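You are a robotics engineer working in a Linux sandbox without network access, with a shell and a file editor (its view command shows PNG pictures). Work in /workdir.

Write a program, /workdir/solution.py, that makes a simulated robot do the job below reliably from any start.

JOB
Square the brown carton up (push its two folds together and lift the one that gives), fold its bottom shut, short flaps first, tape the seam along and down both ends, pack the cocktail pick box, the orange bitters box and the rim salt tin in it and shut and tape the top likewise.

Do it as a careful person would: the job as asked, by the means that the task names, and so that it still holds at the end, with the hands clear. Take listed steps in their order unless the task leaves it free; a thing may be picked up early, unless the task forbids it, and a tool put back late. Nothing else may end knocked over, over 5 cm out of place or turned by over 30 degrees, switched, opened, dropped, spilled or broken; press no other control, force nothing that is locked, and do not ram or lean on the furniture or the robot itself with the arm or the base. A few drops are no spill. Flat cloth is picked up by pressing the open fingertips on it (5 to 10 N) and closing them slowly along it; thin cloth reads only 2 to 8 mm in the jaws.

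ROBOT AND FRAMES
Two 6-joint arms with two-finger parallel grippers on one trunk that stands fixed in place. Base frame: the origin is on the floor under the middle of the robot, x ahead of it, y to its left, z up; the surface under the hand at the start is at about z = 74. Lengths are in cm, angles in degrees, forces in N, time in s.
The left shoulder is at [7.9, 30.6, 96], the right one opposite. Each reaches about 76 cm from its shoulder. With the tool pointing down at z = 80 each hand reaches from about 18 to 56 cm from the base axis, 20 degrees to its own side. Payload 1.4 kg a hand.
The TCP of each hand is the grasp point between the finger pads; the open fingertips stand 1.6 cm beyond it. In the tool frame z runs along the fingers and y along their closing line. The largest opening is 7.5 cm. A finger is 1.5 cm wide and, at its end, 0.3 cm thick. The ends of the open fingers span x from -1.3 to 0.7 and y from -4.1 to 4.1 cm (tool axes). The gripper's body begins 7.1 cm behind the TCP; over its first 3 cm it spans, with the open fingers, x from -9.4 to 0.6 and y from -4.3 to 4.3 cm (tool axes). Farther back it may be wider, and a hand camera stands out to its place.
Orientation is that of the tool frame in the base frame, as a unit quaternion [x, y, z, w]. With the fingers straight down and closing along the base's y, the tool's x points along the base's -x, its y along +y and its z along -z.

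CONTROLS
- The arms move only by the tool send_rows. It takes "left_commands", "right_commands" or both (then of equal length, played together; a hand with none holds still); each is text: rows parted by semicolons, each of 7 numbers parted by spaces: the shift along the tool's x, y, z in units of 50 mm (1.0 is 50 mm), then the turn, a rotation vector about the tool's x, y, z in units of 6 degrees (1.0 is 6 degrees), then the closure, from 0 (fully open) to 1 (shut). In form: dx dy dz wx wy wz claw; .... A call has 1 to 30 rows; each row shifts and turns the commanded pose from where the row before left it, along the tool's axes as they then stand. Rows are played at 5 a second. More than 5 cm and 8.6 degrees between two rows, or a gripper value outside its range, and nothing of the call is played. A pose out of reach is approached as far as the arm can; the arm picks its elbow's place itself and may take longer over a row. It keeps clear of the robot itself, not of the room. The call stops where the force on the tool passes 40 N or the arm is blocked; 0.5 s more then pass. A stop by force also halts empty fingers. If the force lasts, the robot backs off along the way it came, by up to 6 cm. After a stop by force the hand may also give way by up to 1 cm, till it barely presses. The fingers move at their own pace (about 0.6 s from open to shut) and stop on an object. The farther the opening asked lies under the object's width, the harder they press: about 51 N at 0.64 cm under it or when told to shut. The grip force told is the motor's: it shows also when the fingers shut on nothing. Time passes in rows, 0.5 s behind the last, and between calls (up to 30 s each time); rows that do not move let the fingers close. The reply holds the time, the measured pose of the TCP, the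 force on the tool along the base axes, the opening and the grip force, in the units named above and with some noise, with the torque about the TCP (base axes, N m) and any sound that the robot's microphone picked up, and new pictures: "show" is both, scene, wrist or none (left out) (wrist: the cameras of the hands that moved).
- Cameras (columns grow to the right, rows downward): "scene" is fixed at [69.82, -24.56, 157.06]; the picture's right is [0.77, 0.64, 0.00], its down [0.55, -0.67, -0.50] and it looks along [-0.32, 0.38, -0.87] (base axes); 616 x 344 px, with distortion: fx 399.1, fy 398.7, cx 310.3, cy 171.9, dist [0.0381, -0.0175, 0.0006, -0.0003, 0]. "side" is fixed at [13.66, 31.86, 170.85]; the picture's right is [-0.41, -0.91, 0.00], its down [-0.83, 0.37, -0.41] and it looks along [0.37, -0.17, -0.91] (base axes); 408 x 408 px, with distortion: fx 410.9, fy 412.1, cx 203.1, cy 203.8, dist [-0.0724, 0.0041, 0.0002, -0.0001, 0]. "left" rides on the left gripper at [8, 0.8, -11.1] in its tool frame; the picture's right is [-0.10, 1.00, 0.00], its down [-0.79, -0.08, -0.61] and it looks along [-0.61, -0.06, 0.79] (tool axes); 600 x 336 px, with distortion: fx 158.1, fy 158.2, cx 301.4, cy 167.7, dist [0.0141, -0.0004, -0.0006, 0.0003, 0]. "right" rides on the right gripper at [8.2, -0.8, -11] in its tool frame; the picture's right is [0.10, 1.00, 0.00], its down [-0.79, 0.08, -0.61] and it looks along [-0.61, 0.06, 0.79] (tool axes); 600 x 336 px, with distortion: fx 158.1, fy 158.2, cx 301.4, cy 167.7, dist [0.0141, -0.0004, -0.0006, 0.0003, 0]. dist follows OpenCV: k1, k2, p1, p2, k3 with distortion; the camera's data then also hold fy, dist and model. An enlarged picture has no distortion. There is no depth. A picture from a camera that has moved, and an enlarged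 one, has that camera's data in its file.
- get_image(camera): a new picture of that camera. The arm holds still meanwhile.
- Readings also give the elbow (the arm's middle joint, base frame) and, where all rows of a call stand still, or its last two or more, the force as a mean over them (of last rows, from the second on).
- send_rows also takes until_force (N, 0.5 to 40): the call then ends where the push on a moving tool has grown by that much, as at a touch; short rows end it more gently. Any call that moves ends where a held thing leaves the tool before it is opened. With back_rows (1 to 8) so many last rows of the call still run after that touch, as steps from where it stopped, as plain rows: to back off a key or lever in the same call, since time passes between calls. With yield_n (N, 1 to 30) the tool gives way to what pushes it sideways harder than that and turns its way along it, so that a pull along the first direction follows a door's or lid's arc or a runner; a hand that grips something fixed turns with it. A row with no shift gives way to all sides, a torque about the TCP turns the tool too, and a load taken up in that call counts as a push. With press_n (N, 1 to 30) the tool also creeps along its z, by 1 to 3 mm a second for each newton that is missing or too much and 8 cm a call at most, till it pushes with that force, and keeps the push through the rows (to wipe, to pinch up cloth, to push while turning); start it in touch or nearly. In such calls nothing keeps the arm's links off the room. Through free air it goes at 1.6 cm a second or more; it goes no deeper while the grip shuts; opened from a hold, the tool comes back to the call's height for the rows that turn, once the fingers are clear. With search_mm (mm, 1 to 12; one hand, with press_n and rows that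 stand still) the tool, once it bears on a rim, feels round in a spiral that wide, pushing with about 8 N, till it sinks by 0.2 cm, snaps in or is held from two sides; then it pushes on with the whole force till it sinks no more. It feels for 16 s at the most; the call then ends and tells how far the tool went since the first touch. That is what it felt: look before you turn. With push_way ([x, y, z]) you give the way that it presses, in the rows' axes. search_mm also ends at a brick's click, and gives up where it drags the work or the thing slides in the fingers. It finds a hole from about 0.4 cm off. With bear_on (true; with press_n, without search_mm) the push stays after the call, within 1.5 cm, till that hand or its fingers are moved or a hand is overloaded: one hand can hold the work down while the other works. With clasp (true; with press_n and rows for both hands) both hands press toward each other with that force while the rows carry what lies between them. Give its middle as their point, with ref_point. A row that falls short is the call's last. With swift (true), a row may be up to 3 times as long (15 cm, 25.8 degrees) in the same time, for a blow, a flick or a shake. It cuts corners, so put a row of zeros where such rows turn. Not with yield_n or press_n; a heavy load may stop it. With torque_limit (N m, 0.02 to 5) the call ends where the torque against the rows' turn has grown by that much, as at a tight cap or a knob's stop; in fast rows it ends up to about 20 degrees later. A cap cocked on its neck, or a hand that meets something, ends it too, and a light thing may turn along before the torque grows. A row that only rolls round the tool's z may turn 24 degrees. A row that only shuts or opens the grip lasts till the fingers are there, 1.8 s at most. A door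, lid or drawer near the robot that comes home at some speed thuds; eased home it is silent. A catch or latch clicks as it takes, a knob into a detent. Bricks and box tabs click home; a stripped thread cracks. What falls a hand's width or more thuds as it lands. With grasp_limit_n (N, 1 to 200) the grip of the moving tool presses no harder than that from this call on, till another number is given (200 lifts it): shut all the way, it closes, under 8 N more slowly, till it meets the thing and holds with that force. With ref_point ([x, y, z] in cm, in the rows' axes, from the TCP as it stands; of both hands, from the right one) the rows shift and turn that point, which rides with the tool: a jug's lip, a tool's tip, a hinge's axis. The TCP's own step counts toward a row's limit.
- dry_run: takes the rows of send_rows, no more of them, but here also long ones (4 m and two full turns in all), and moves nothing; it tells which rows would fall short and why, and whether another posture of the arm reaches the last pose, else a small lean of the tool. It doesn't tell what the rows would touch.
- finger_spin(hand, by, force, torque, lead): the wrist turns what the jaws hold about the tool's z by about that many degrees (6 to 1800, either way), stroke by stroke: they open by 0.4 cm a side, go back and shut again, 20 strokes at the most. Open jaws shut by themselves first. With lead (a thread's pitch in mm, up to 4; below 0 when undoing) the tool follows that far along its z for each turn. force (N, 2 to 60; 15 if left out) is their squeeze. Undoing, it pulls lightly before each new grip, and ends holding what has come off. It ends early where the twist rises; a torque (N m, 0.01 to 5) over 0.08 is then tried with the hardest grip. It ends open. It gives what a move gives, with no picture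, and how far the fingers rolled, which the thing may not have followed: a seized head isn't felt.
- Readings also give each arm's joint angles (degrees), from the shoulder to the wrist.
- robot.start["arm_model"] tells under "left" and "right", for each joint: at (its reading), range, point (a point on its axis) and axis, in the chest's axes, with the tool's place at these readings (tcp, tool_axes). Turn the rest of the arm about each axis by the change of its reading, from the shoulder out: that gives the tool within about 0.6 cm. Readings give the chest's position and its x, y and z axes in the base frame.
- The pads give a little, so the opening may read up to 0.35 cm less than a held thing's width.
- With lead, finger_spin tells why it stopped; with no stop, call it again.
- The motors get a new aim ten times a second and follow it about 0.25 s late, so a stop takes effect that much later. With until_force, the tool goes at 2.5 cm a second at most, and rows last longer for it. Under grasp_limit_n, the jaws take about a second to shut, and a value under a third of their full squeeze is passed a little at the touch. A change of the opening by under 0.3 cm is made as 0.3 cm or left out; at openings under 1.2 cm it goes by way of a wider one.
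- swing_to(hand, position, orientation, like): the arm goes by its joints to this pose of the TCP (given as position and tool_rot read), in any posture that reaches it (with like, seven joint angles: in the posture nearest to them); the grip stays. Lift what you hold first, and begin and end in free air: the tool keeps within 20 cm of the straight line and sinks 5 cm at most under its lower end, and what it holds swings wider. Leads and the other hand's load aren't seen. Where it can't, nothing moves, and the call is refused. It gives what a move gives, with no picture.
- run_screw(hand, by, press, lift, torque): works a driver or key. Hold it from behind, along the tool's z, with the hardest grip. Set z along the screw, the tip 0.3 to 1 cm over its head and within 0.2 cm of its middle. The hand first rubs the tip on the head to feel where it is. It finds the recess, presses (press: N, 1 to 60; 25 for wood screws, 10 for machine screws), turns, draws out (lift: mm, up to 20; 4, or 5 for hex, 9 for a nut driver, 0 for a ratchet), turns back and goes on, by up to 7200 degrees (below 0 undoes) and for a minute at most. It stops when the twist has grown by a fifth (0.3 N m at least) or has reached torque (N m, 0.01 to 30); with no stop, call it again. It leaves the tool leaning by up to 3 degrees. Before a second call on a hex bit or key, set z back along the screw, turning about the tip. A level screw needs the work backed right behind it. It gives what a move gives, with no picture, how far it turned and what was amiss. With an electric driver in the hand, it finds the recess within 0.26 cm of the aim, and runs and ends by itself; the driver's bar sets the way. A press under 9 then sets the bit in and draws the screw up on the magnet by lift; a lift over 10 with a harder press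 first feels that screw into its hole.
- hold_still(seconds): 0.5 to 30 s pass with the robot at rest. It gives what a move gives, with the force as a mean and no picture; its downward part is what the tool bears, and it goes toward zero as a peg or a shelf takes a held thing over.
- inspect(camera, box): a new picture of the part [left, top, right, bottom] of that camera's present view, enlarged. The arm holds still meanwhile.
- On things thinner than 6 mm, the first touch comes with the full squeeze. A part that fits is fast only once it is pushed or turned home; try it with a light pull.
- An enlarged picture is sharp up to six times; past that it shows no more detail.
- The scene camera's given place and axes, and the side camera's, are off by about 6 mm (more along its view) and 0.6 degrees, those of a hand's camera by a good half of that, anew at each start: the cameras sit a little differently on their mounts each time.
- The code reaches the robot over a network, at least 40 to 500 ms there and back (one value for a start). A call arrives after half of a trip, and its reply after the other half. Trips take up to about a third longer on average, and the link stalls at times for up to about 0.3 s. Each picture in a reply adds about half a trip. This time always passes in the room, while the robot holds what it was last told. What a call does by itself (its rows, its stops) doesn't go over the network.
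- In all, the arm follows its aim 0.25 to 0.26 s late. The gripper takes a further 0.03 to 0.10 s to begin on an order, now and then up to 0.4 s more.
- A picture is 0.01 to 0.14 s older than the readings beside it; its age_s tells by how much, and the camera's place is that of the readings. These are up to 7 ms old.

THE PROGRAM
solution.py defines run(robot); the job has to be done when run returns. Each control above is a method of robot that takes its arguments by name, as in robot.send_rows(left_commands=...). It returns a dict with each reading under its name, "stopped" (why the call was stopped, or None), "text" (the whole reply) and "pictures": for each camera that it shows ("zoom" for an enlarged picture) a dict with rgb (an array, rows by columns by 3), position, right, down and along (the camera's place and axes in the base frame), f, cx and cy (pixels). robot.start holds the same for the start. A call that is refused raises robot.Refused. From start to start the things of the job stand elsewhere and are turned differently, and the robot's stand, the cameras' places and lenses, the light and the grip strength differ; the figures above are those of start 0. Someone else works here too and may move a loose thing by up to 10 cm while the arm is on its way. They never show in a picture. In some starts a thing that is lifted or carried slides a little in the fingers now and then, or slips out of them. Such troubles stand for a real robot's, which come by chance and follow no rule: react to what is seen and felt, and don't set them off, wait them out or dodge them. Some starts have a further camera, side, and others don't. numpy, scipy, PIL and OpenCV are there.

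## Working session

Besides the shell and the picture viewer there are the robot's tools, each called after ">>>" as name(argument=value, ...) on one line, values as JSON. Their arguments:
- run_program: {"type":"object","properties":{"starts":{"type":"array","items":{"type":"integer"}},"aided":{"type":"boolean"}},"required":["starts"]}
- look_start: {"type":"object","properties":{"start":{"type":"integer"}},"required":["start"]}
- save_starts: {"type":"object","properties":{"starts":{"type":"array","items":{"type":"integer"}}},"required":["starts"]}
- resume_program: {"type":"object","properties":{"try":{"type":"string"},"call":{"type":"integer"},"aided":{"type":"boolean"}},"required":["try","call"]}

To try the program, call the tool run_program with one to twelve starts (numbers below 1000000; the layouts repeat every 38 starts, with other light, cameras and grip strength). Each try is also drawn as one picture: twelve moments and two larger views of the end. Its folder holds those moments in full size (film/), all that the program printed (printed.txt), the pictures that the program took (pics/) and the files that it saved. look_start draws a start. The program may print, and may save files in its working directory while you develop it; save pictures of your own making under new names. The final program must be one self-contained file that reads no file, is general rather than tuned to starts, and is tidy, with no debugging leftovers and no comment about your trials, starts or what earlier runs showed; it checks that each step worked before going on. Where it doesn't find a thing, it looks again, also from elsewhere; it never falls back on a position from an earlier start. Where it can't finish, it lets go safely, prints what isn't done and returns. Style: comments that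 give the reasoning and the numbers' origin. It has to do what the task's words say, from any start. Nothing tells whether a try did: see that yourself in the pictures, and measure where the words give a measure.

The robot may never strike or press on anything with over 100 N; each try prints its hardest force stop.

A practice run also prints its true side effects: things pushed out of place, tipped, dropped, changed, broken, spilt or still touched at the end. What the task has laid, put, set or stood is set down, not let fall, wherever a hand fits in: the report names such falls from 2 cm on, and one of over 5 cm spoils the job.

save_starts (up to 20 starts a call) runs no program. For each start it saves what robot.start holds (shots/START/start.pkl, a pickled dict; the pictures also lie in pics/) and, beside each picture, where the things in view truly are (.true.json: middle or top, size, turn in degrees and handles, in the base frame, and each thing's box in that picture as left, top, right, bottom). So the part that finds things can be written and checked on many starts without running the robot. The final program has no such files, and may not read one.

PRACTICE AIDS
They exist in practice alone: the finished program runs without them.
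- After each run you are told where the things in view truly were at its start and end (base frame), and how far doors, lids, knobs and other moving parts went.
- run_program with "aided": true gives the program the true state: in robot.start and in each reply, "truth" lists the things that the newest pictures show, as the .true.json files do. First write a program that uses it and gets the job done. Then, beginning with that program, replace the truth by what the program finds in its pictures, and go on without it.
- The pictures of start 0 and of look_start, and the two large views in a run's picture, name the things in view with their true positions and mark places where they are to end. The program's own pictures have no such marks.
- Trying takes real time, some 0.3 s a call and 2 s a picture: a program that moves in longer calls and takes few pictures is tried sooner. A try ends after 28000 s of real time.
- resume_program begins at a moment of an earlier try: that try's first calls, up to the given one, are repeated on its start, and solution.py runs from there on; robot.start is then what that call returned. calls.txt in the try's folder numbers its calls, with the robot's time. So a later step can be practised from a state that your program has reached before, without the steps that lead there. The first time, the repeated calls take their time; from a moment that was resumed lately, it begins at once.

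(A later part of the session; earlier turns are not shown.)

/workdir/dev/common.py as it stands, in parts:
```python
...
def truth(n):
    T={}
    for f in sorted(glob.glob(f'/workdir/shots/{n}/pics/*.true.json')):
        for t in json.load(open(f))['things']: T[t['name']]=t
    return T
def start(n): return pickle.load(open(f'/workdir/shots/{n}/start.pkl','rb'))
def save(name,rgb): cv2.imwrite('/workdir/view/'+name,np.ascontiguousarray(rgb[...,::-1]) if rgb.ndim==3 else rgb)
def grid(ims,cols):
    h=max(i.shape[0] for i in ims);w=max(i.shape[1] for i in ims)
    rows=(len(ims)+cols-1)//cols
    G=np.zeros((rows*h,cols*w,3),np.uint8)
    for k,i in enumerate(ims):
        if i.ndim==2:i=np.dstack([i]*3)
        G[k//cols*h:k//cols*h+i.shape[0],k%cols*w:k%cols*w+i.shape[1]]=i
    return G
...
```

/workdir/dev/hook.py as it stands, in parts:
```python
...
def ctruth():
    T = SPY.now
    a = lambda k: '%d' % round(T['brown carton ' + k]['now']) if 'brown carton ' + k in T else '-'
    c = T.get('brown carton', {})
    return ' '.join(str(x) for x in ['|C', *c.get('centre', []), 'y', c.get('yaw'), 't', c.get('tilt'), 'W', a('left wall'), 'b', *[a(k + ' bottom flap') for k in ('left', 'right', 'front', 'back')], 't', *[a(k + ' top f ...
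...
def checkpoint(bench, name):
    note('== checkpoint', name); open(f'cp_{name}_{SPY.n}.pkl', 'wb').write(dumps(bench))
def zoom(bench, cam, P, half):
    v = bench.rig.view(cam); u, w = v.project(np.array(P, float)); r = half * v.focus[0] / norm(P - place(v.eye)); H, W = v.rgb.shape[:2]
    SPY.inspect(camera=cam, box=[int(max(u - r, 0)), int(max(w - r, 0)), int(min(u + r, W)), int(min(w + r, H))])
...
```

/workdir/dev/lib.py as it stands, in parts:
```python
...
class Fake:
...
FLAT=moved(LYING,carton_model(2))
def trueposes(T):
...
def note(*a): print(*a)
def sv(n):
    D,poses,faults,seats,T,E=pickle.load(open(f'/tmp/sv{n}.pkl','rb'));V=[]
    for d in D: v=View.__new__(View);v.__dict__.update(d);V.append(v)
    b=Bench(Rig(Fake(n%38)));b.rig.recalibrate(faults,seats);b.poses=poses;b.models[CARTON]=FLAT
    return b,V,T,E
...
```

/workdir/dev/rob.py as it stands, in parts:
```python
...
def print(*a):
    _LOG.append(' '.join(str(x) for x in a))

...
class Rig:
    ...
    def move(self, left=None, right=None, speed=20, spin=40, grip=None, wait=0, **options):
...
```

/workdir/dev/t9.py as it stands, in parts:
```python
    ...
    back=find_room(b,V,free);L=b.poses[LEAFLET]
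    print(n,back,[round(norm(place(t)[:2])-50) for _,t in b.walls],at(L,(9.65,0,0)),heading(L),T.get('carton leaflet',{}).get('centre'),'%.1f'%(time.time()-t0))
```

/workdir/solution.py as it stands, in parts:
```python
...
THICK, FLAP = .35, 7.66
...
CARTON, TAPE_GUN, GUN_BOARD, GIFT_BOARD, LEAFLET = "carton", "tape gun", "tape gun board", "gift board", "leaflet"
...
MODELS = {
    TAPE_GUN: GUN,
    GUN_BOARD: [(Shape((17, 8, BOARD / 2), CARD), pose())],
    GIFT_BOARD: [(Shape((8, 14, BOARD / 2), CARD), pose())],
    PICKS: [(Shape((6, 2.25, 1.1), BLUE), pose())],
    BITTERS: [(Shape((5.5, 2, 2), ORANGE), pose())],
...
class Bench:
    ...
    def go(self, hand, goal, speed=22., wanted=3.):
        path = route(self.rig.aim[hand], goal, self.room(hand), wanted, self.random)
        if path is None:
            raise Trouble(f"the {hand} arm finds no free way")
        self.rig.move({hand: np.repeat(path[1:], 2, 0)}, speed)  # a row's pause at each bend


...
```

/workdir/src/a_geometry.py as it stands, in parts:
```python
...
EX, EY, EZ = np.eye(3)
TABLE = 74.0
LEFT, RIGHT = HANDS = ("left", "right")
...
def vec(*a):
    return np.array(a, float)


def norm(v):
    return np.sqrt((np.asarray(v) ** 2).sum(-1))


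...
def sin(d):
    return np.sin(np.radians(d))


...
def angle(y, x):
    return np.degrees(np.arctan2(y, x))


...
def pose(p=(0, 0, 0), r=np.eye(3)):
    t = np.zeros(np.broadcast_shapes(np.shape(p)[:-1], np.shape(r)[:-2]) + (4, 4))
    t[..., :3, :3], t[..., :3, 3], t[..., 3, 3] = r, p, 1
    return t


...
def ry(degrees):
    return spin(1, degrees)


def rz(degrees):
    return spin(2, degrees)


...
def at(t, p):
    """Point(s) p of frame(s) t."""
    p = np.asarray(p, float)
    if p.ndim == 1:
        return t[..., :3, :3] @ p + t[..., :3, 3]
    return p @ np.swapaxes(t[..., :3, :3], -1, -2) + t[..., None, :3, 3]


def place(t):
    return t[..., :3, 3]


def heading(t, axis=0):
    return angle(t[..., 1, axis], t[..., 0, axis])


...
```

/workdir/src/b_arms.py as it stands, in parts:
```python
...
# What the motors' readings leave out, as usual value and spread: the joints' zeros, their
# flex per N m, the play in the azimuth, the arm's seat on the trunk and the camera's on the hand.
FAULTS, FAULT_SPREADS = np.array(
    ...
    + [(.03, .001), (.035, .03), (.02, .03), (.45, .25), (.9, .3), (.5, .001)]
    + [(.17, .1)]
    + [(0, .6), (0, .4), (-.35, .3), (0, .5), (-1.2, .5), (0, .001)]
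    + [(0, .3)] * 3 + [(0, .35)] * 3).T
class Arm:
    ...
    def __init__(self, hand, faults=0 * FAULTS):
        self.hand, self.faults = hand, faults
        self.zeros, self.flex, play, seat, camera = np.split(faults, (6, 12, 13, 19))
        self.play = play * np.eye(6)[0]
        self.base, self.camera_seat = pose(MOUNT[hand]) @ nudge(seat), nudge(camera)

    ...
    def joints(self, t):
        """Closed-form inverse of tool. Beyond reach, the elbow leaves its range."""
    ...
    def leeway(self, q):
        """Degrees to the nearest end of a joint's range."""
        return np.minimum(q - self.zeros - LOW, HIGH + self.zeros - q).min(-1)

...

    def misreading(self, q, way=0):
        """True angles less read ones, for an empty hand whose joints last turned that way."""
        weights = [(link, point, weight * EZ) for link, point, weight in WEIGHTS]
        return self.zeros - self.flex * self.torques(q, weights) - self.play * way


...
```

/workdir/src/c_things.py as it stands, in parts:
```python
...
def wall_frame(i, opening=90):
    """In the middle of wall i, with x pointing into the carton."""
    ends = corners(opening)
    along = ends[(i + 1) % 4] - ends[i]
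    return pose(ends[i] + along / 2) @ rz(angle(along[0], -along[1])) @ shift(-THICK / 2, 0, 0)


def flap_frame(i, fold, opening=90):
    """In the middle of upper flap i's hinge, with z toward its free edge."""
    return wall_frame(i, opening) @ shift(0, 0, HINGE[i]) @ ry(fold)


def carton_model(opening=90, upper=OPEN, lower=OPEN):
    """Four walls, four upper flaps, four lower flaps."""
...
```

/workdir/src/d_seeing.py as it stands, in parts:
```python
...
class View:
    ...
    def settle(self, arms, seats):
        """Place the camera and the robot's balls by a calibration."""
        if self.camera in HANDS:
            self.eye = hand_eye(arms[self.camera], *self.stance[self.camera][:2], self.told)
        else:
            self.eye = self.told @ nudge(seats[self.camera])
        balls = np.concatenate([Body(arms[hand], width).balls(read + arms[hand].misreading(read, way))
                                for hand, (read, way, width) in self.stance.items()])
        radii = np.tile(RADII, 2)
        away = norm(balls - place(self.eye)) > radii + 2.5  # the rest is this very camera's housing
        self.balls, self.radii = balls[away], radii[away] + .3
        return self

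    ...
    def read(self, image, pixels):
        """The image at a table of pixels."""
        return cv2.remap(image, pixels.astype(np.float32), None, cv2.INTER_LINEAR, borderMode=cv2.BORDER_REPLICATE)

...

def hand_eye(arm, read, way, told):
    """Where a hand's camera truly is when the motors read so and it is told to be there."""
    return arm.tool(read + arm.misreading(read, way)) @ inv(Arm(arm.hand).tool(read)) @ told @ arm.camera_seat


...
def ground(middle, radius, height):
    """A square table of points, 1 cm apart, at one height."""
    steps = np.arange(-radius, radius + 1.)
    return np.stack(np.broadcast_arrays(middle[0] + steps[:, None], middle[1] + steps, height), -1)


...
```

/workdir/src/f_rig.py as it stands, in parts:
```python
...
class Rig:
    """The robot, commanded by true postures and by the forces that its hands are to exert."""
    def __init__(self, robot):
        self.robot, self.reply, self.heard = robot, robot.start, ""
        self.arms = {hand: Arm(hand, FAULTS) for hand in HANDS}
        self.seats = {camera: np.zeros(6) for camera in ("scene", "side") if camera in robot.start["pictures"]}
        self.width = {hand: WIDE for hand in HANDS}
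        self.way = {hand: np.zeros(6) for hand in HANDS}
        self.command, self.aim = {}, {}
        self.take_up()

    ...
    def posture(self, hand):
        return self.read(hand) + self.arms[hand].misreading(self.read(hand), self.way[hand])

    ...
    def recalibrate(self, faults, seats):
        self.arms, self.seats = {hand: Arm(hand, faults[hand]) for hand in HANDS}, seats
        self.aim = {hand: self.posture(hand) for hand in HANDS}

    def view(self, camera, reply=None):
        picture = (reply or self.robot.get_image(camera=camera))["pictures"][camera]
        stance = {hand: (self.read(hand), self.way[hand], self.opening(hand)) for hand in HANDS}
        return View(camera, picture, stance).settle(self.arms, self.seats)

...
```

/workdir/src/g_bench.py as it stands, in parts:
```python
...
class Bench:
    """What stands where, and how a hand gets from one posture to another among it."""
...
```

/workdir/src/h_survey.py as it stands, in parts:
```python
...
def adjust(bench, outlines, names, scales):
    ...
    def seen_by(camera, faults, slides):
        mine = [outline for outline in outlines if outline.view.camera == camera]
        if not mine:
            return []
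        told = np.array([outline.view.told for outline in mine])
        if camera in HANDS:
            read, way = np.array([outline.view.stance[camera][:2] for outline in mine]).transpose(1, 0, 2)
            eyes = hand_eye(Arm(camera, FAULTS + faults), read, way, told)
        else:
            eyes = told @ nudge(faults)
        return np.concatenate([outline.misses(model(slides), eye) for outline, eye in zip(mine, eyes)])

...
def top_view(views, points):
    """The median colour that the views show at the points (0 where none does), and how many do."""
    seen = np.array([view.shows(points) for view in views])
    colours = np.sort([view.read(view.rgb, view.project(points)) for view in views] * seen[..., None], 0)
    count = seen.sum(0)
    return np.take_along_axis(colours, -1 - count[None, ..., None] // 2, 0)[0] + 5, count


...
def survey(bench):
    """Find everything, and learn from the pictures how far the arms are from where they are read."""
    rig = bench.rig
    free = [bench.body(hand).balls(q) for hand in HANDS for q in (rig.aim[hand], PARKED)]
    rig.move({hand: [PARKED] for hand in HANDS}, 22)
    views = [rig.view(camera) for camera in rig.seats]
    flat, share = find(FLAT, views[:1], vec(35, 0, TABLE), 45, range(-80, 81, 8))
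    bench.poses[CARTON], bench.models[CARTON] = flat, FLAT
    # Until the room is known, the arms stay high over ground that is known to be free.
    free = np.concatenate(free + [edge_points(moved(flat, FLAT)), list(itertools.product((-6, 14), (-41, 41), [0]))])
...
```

```bash
cd /workdir/dev; python3 - <<'E'
from lib import *
b,V,T,E=sv(0)
open('f0.txt','w').write('FA=%r\nSE=%r\n'%({h:b.rig.arms[h].faults.round(3).tolist() for h in HANDS},{k:v.round(3).tolist() for k,v in b.rig.seats.items()}))
E
cat f0.txt; tail -5 ../runs/016*/calls.txt; grep -n "def standing" -A12 rob.py
cat >> hook.py <<'E'
def trueK():
    """carton frame (z up) from the truth, heading within 90 deg of the front wall's"""
    T = SPY.truth; a, b = np.array(T['brown carton']['centre']), np.array(T['brown carton back wall']['centre'])
    return pose((a + b) / 2) @ rz(angle(*(b - a)[1::-1]))
E
cat f0.txt > z1.py; cat >> z1.py <<'E'
def main(bench):
    rig = bench.rig; rig.recalibrate({h: np.array(FA[h]) for h in HANDS}, {k: np.array(v) for k, v in SE.items()})
    rig.view('scene'); note(ctruth())
    K = trueK()
    if abs(heading(K)) > 90: K = K @ rz(180)
    bench.poses[CARTON], bench.models[CARTON] = K, carton_model()
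    LAID = pose(r=np.array([-EZ, EY, EX]).T)
    def tool(i, th, up, ob):
        p = max(-10, min(th - 65, 55)); back = np.interp(th, (60, 100), (2.5, -.0)); r = np.interp(th, (90, 110), (FLAP, 6.5))
        c = vec(.6, 0, 1.6 - back)
        return pose(at(K @ flap_frame(i, th), (-.17 * sin(th), 0, r)) + up * EZ, (K @ wall_frame(i))[:3, :3]) @ ry(p) @ rz(ob) @ LAID @ pose(-c), c
    for hand, i, ob in ((LEFT, 3, 20), (RIGHT, 1, -20)):
        K = trueK()
        if abs(heading(K)) > 90: K = K @ rz(180)
        arm = rig.arms[hand]
        q = arm.joints(tool(i, 0, 2.5, ob)[0]); note(q, arm.leeway(q))
        bench.go(hand, q)
        for th, f in ((0, 3), (3, 8), (12, 8), (25, 6), (45, 4), (65, 3), (80, 3), (95, 3)):
            t, c = tool(i, th, 0, ob); q = arm.joints(t)
            rig.move({hand: [q]}, 4, {hand: [(c, -f * EZ)]})
            note(th, f, 'err', place(rig.tool(hand)) - place(t), ctruth())
            if th in (12, 95): zoom(bench, 'scene', place(K), 20)
    for th, f in ((110, 3), (128, 3)):
        ts = {h: tool(i, th, 0, ob * .5) for h, i, ob in ((LEFT, 3, 20), (RIGHT, 1, -20))}
        rig.move({h: [rig.arms[h].joints(t)] for h, (t, c) in ts.items()}, 4, {h: [(c, -f * EZ)] for h, (t, c) in ts.items()}); note(th, ctruth())
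    def both(th, f):
        ts = {h: tool(i, th, 0, ob * .5) for h, i, ob in ((LEFT, 3, 20), (RIGHT, 1, -20))}
        rig.move({h: [rig.arms[h].joints(t)] for h, (t, c) in ts.items()}, 6, {h: [(c, -f * EZ)] for h, (t, c) in ts.items()}); note(th, ctruth())
    for wait in (0, 10, 30, 90):
        while wait > 0: SPY.hold_still(seconds=min(wait, 30)); wait -= 30
        note('held', ctruth()); both(95, 1); both(55, 0); SPY.hold_still(seconds=5); note('rest', ctruth()); both(95, 2); both(128, 3)
E
./B z1.py
```

```text
FA={'left': [0.479, 0.265, 0.594, 2.826, -0.817, -3.858, 0.03, 0.021, 0.021, 0.478, 0.916, 0.5, 0.17, 0.171, 0.012, -0.248, -0.134, -1.471, 0.0, -0.189, 0.169, -0.508, -0.005, 0.032, 0.071], 'right': [-0.335, 0.464, -0.153, 3.833, 0.71, -6.417, 0.03, 0.023, 0.011, 0.602, 0.914, 0.5, 0.17, 0.561, -0.064, -0.369, -0.349, -0.985, -0.0, -0.145, 0.251, 0.076, -0.163, 0.231, 0.194]}
SE={'scene': [-0.31, -0.136, -0.181, 0.355, -0.468, 0.026], 'side': [-0.05, 0.341, -1.282, -0.324, 0.363, 0.334]}
38 59.1 s inspect
39 61.3 s send_rows
40 62.4 s send_rows
41 62.5 s inspect
42 62.8 s inspect
131:def standing(g, z=91.65):
132-    c = g.truth['brown carton']
133-    R = turn(EZ, c['yaw'] + 90)
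134-    return shift(c['centre'][0], c['centre'][1], z) @ R @ shift(7.7, 0, 0)
135-
136-def arc(a, h, r=5.7, gap=.2):
137-    return h - r * sin(a) + gap * cos(a), r * cos(a) + gap * sin(a)
138-
139-def jpath(h, a, b, n=8):
140-    qa, qb = joints(h, a), joints(h, b)
141-    return [chain(h, qa + (qb - qa) * s)[0] for s in np.linspace(0, 1, n + 1)[1:]]
142-
143-def gunat(s, z, psi):  # seam frame: x = travel
```

>>> resume_program(try="016_start0", call=42, aided=true)

```text
refused: try: one of 035_start21, 036_start8, 036_start0, 037_start9, 037_start0, 037_start16, 038_start13, 038_start3, 038_start9, 038_start21, 038_start16, 038_start7
```

```bash
cd /workdir/dev; ./F zoom 4
```

```text
/workdir/runs/038_start9
3 flat [ 26.8 -15.4] -47.95 0.66Traceback (most recent call last):
  File "/workdir/dev/pics.py", line 14, in <module>
    save('p.png',grid(ims,cols));print(len(fs))
                 ~~~~^^^^^^^^^^
  File "/workdir/dev/common.py", line 10, in grid
    h=max(i.shape[0] for i in ims);w=max(i.shape[1] for i in ims)
ValueError: max() iterable argument is empty
```

```bash
cd /workdir/dev; cat > t11.py <<'E'
from lib import *
import sys
def lay(n):
    T=truth(n);P=trueposes(T);b=Bench(Rig(Fake(n)));b.poses=P;b.models[CARTON]=FLAT
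    miss=[k for k in MODELS if k not in P and k!=LEAFLET]+(['leaf'] if 'carton leaflet' not in T else [])
    V=[b.rig.view(c,b.rig.robot.start) for c in b.rig.robot.start['pictures']]
    top,count=top_view(V,ground((40,0),85,TABLE))
    return b,T,miss,top
ims=[]
for n in range(38):
    b,T,miss,top=lay(n)
    if miss: print(n,miss)
    im=top[::-1,::-1].clip(0,255).astype(np.uint8).copy();cv2.putText(im,str(n),(2,165),0,.5,(255,255,0),1);ims.append(im)
save('p.png',grid(ims,8))
E
python3 t11.py
```

```text
0 ['leaf']
1 ['tape gun', 'tape gun board', 'gift board', 'leaf']
2 ['tape gun', 'tape gun board', 'leaf']
3 ['tape gun board']
4 ['tape gun', 'tape gun board', 'gift board', 'leaf']
5 ['tape gun', 'tape gun board', 'leaf']
6 ['tape gun', 'tape gun board', 'leaf']
7 ['leaf']
8 ['leaf']
9 ['tape gun', 'tape gun board']
10 ['leaf']
11 ['tape gun', 'tape gun board', 'leaf']
12 ['tape gun', 'tape gun board', 'leaf']
13 ['leaf']
14 ['tape gun', 'tape gun board', 'leaf']
15 ['tape gun', 'tape gun board', 'leaf']
16 ['tape gun', 'tape gun board', 'leaf']
17 ['tape gun', 'tape gun board', 'gift board', 'leaf']
18 ['tape gun', 'tape gun board', 'leaf']
19 ['tape gun', 'tape gun board', 'leaf']
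20 ['tape gun', 'tape gun board', 'leaf']
21 ['leaf']
22 ['tape gun', 'tape gun board', 'leaf']
23 ['tape gun', 'tape gun board', 'leaf']
24 ['tape gun', 'tape gun board', 'gift board', 'leaf']
25 ['tape gun', 'tape gun board', 'leaf']
26 ['leaf']
27 ['tape gun board', 'gift board', 'leaf']
28 ['tape gun board', 'gift board', 'leaf']
29 ['leaf']
30 ['tape gun', 'tape gun board', 'leaf']
31 ['tape gun', 'tape gun board', 'leaf']
32 ['leaf']
33 ['tape gun', 'tape gun board', 'leaf']
34 ['tape gun', 'tape gun board', 'leaf']
35 ['tape gun board']
36 ['tape gun', 'tape gun board', 'gift board', 'leaf']
37 ['leaf']
```

View /workdir/view/p.png

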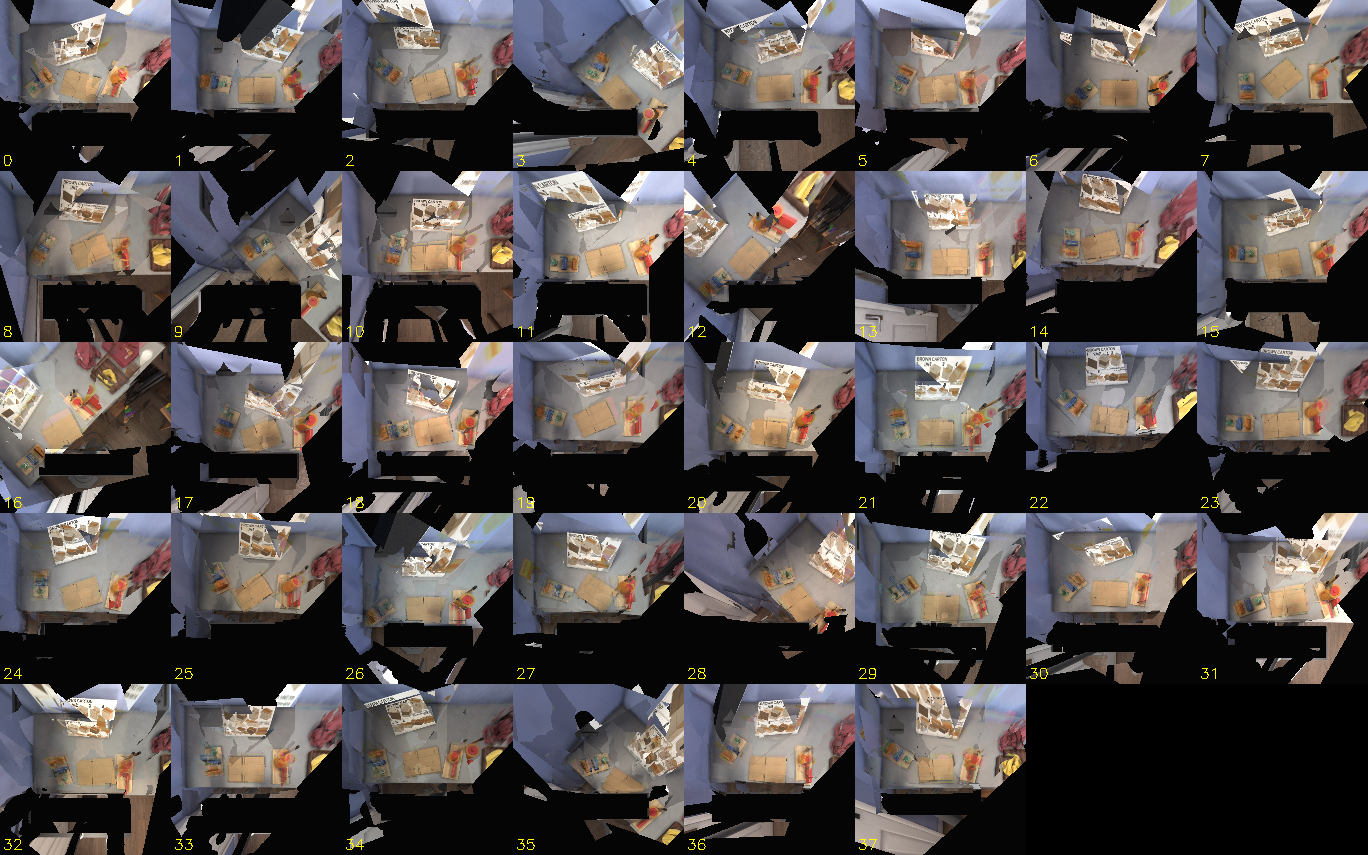

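```bash
cd /workdir; python3 - <<'E'
import re
def sub(f,*pairs):
    s=open(f).read()
    for a,b in pairs:
        assert a in s,(f,a); s=s.replace(a,b)
    open(f,'w').write(s)
sub('src/b_arms.py',("flex per N m, the play in the azimuth, the arm's","flex per N m, the arm's"),("    + [(.17, .1)]\n",""),
 ("self.zeros, self.flex, play, seat, camera = np.split(faults, (6, 12, 13, 19))\n        self.play = play * np.eye(6)[0]","self.zeros, self.flex, seat, camera = np.split(faults, (6, 12, 18))"),
 ("def misreading(self, q, way=0):","def misreading(self, q):"),(" whose joints last turned that way",""),(" - self.play * way",""))
sub('src/d_seeing.py',("*self.stance[self.camera][:2]","self.stance[self.camera][0]"),("misreading(read, way)","misreading(read)"),("(read, way, width)","(read, width)"),("hand_eye(arm, read, way, told)","hand_eye(arm, read, told)"))
sub('src/f_rig.py',("        self.way = {hand: np.zeros(6) for hand in HANDS}\n",""),("misreading(self.read(hand), self.way[hand])","misreading(self.read(hand))"),("self.read(hand), self.way[hand], self.opening","self.read(hand), self.opening"))
sub('src/h_survey.py',("read, way = np.array([outline.view.stance[camera][:2] for outline in mine]).transpose(1, 0, 2)","read = np.array([outline.view.stance[camera][0] for outline in mine])"),("read, way, told","read, told"))
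sub('dev/lib.py',("v.__dict__.update(d);","v.__dict__.update(d);v.stance={h:s[::2] for h,s in v.stance.items()};"),("b.rig.recalibrate(faults,seats)","b.rig.recalibrate({h:np.delete(f,12) for h,f in faults.items()},seats)"))
open('dev/ed.py','w').write('''def sub(f,*pairs):
    f='/workdir/'+f;s=open(f).read()
    for a,b in pairs:
        assert a in s,(f,a); s=s.replace(a,b)
    open(f,'w').write(s)
def cut(f,a,b,new):
    f='/workdir/'+f;s=open(f).read();i=s.index(a);j=s.index(b,i+1) if b else len(s)
    open(f,'w').write(s[:i]+new+s[j:])
''')
E
cat > dev/y1.py <<'E'
def main(bench):
    V=survey(bench); checkpoint(bench,'survey')
    T=dict(SPY.truth);T['tape gun']=T['red tape gun']
    note(len(V),[round(norm(place(t)[:2])-50) for _,t in bench.walls[:2]],heading(bench.walls[0][1]),*[(place(bench.poses[k])-T[k]['centre'])[:2] for k in MODELS if k in T],(at(bench.poses[LEAFLET],(9.65,0,0))-T['carton leaflet']['centre'])[:2])
E
dev/B y1.py
```

```text
(no output)
```

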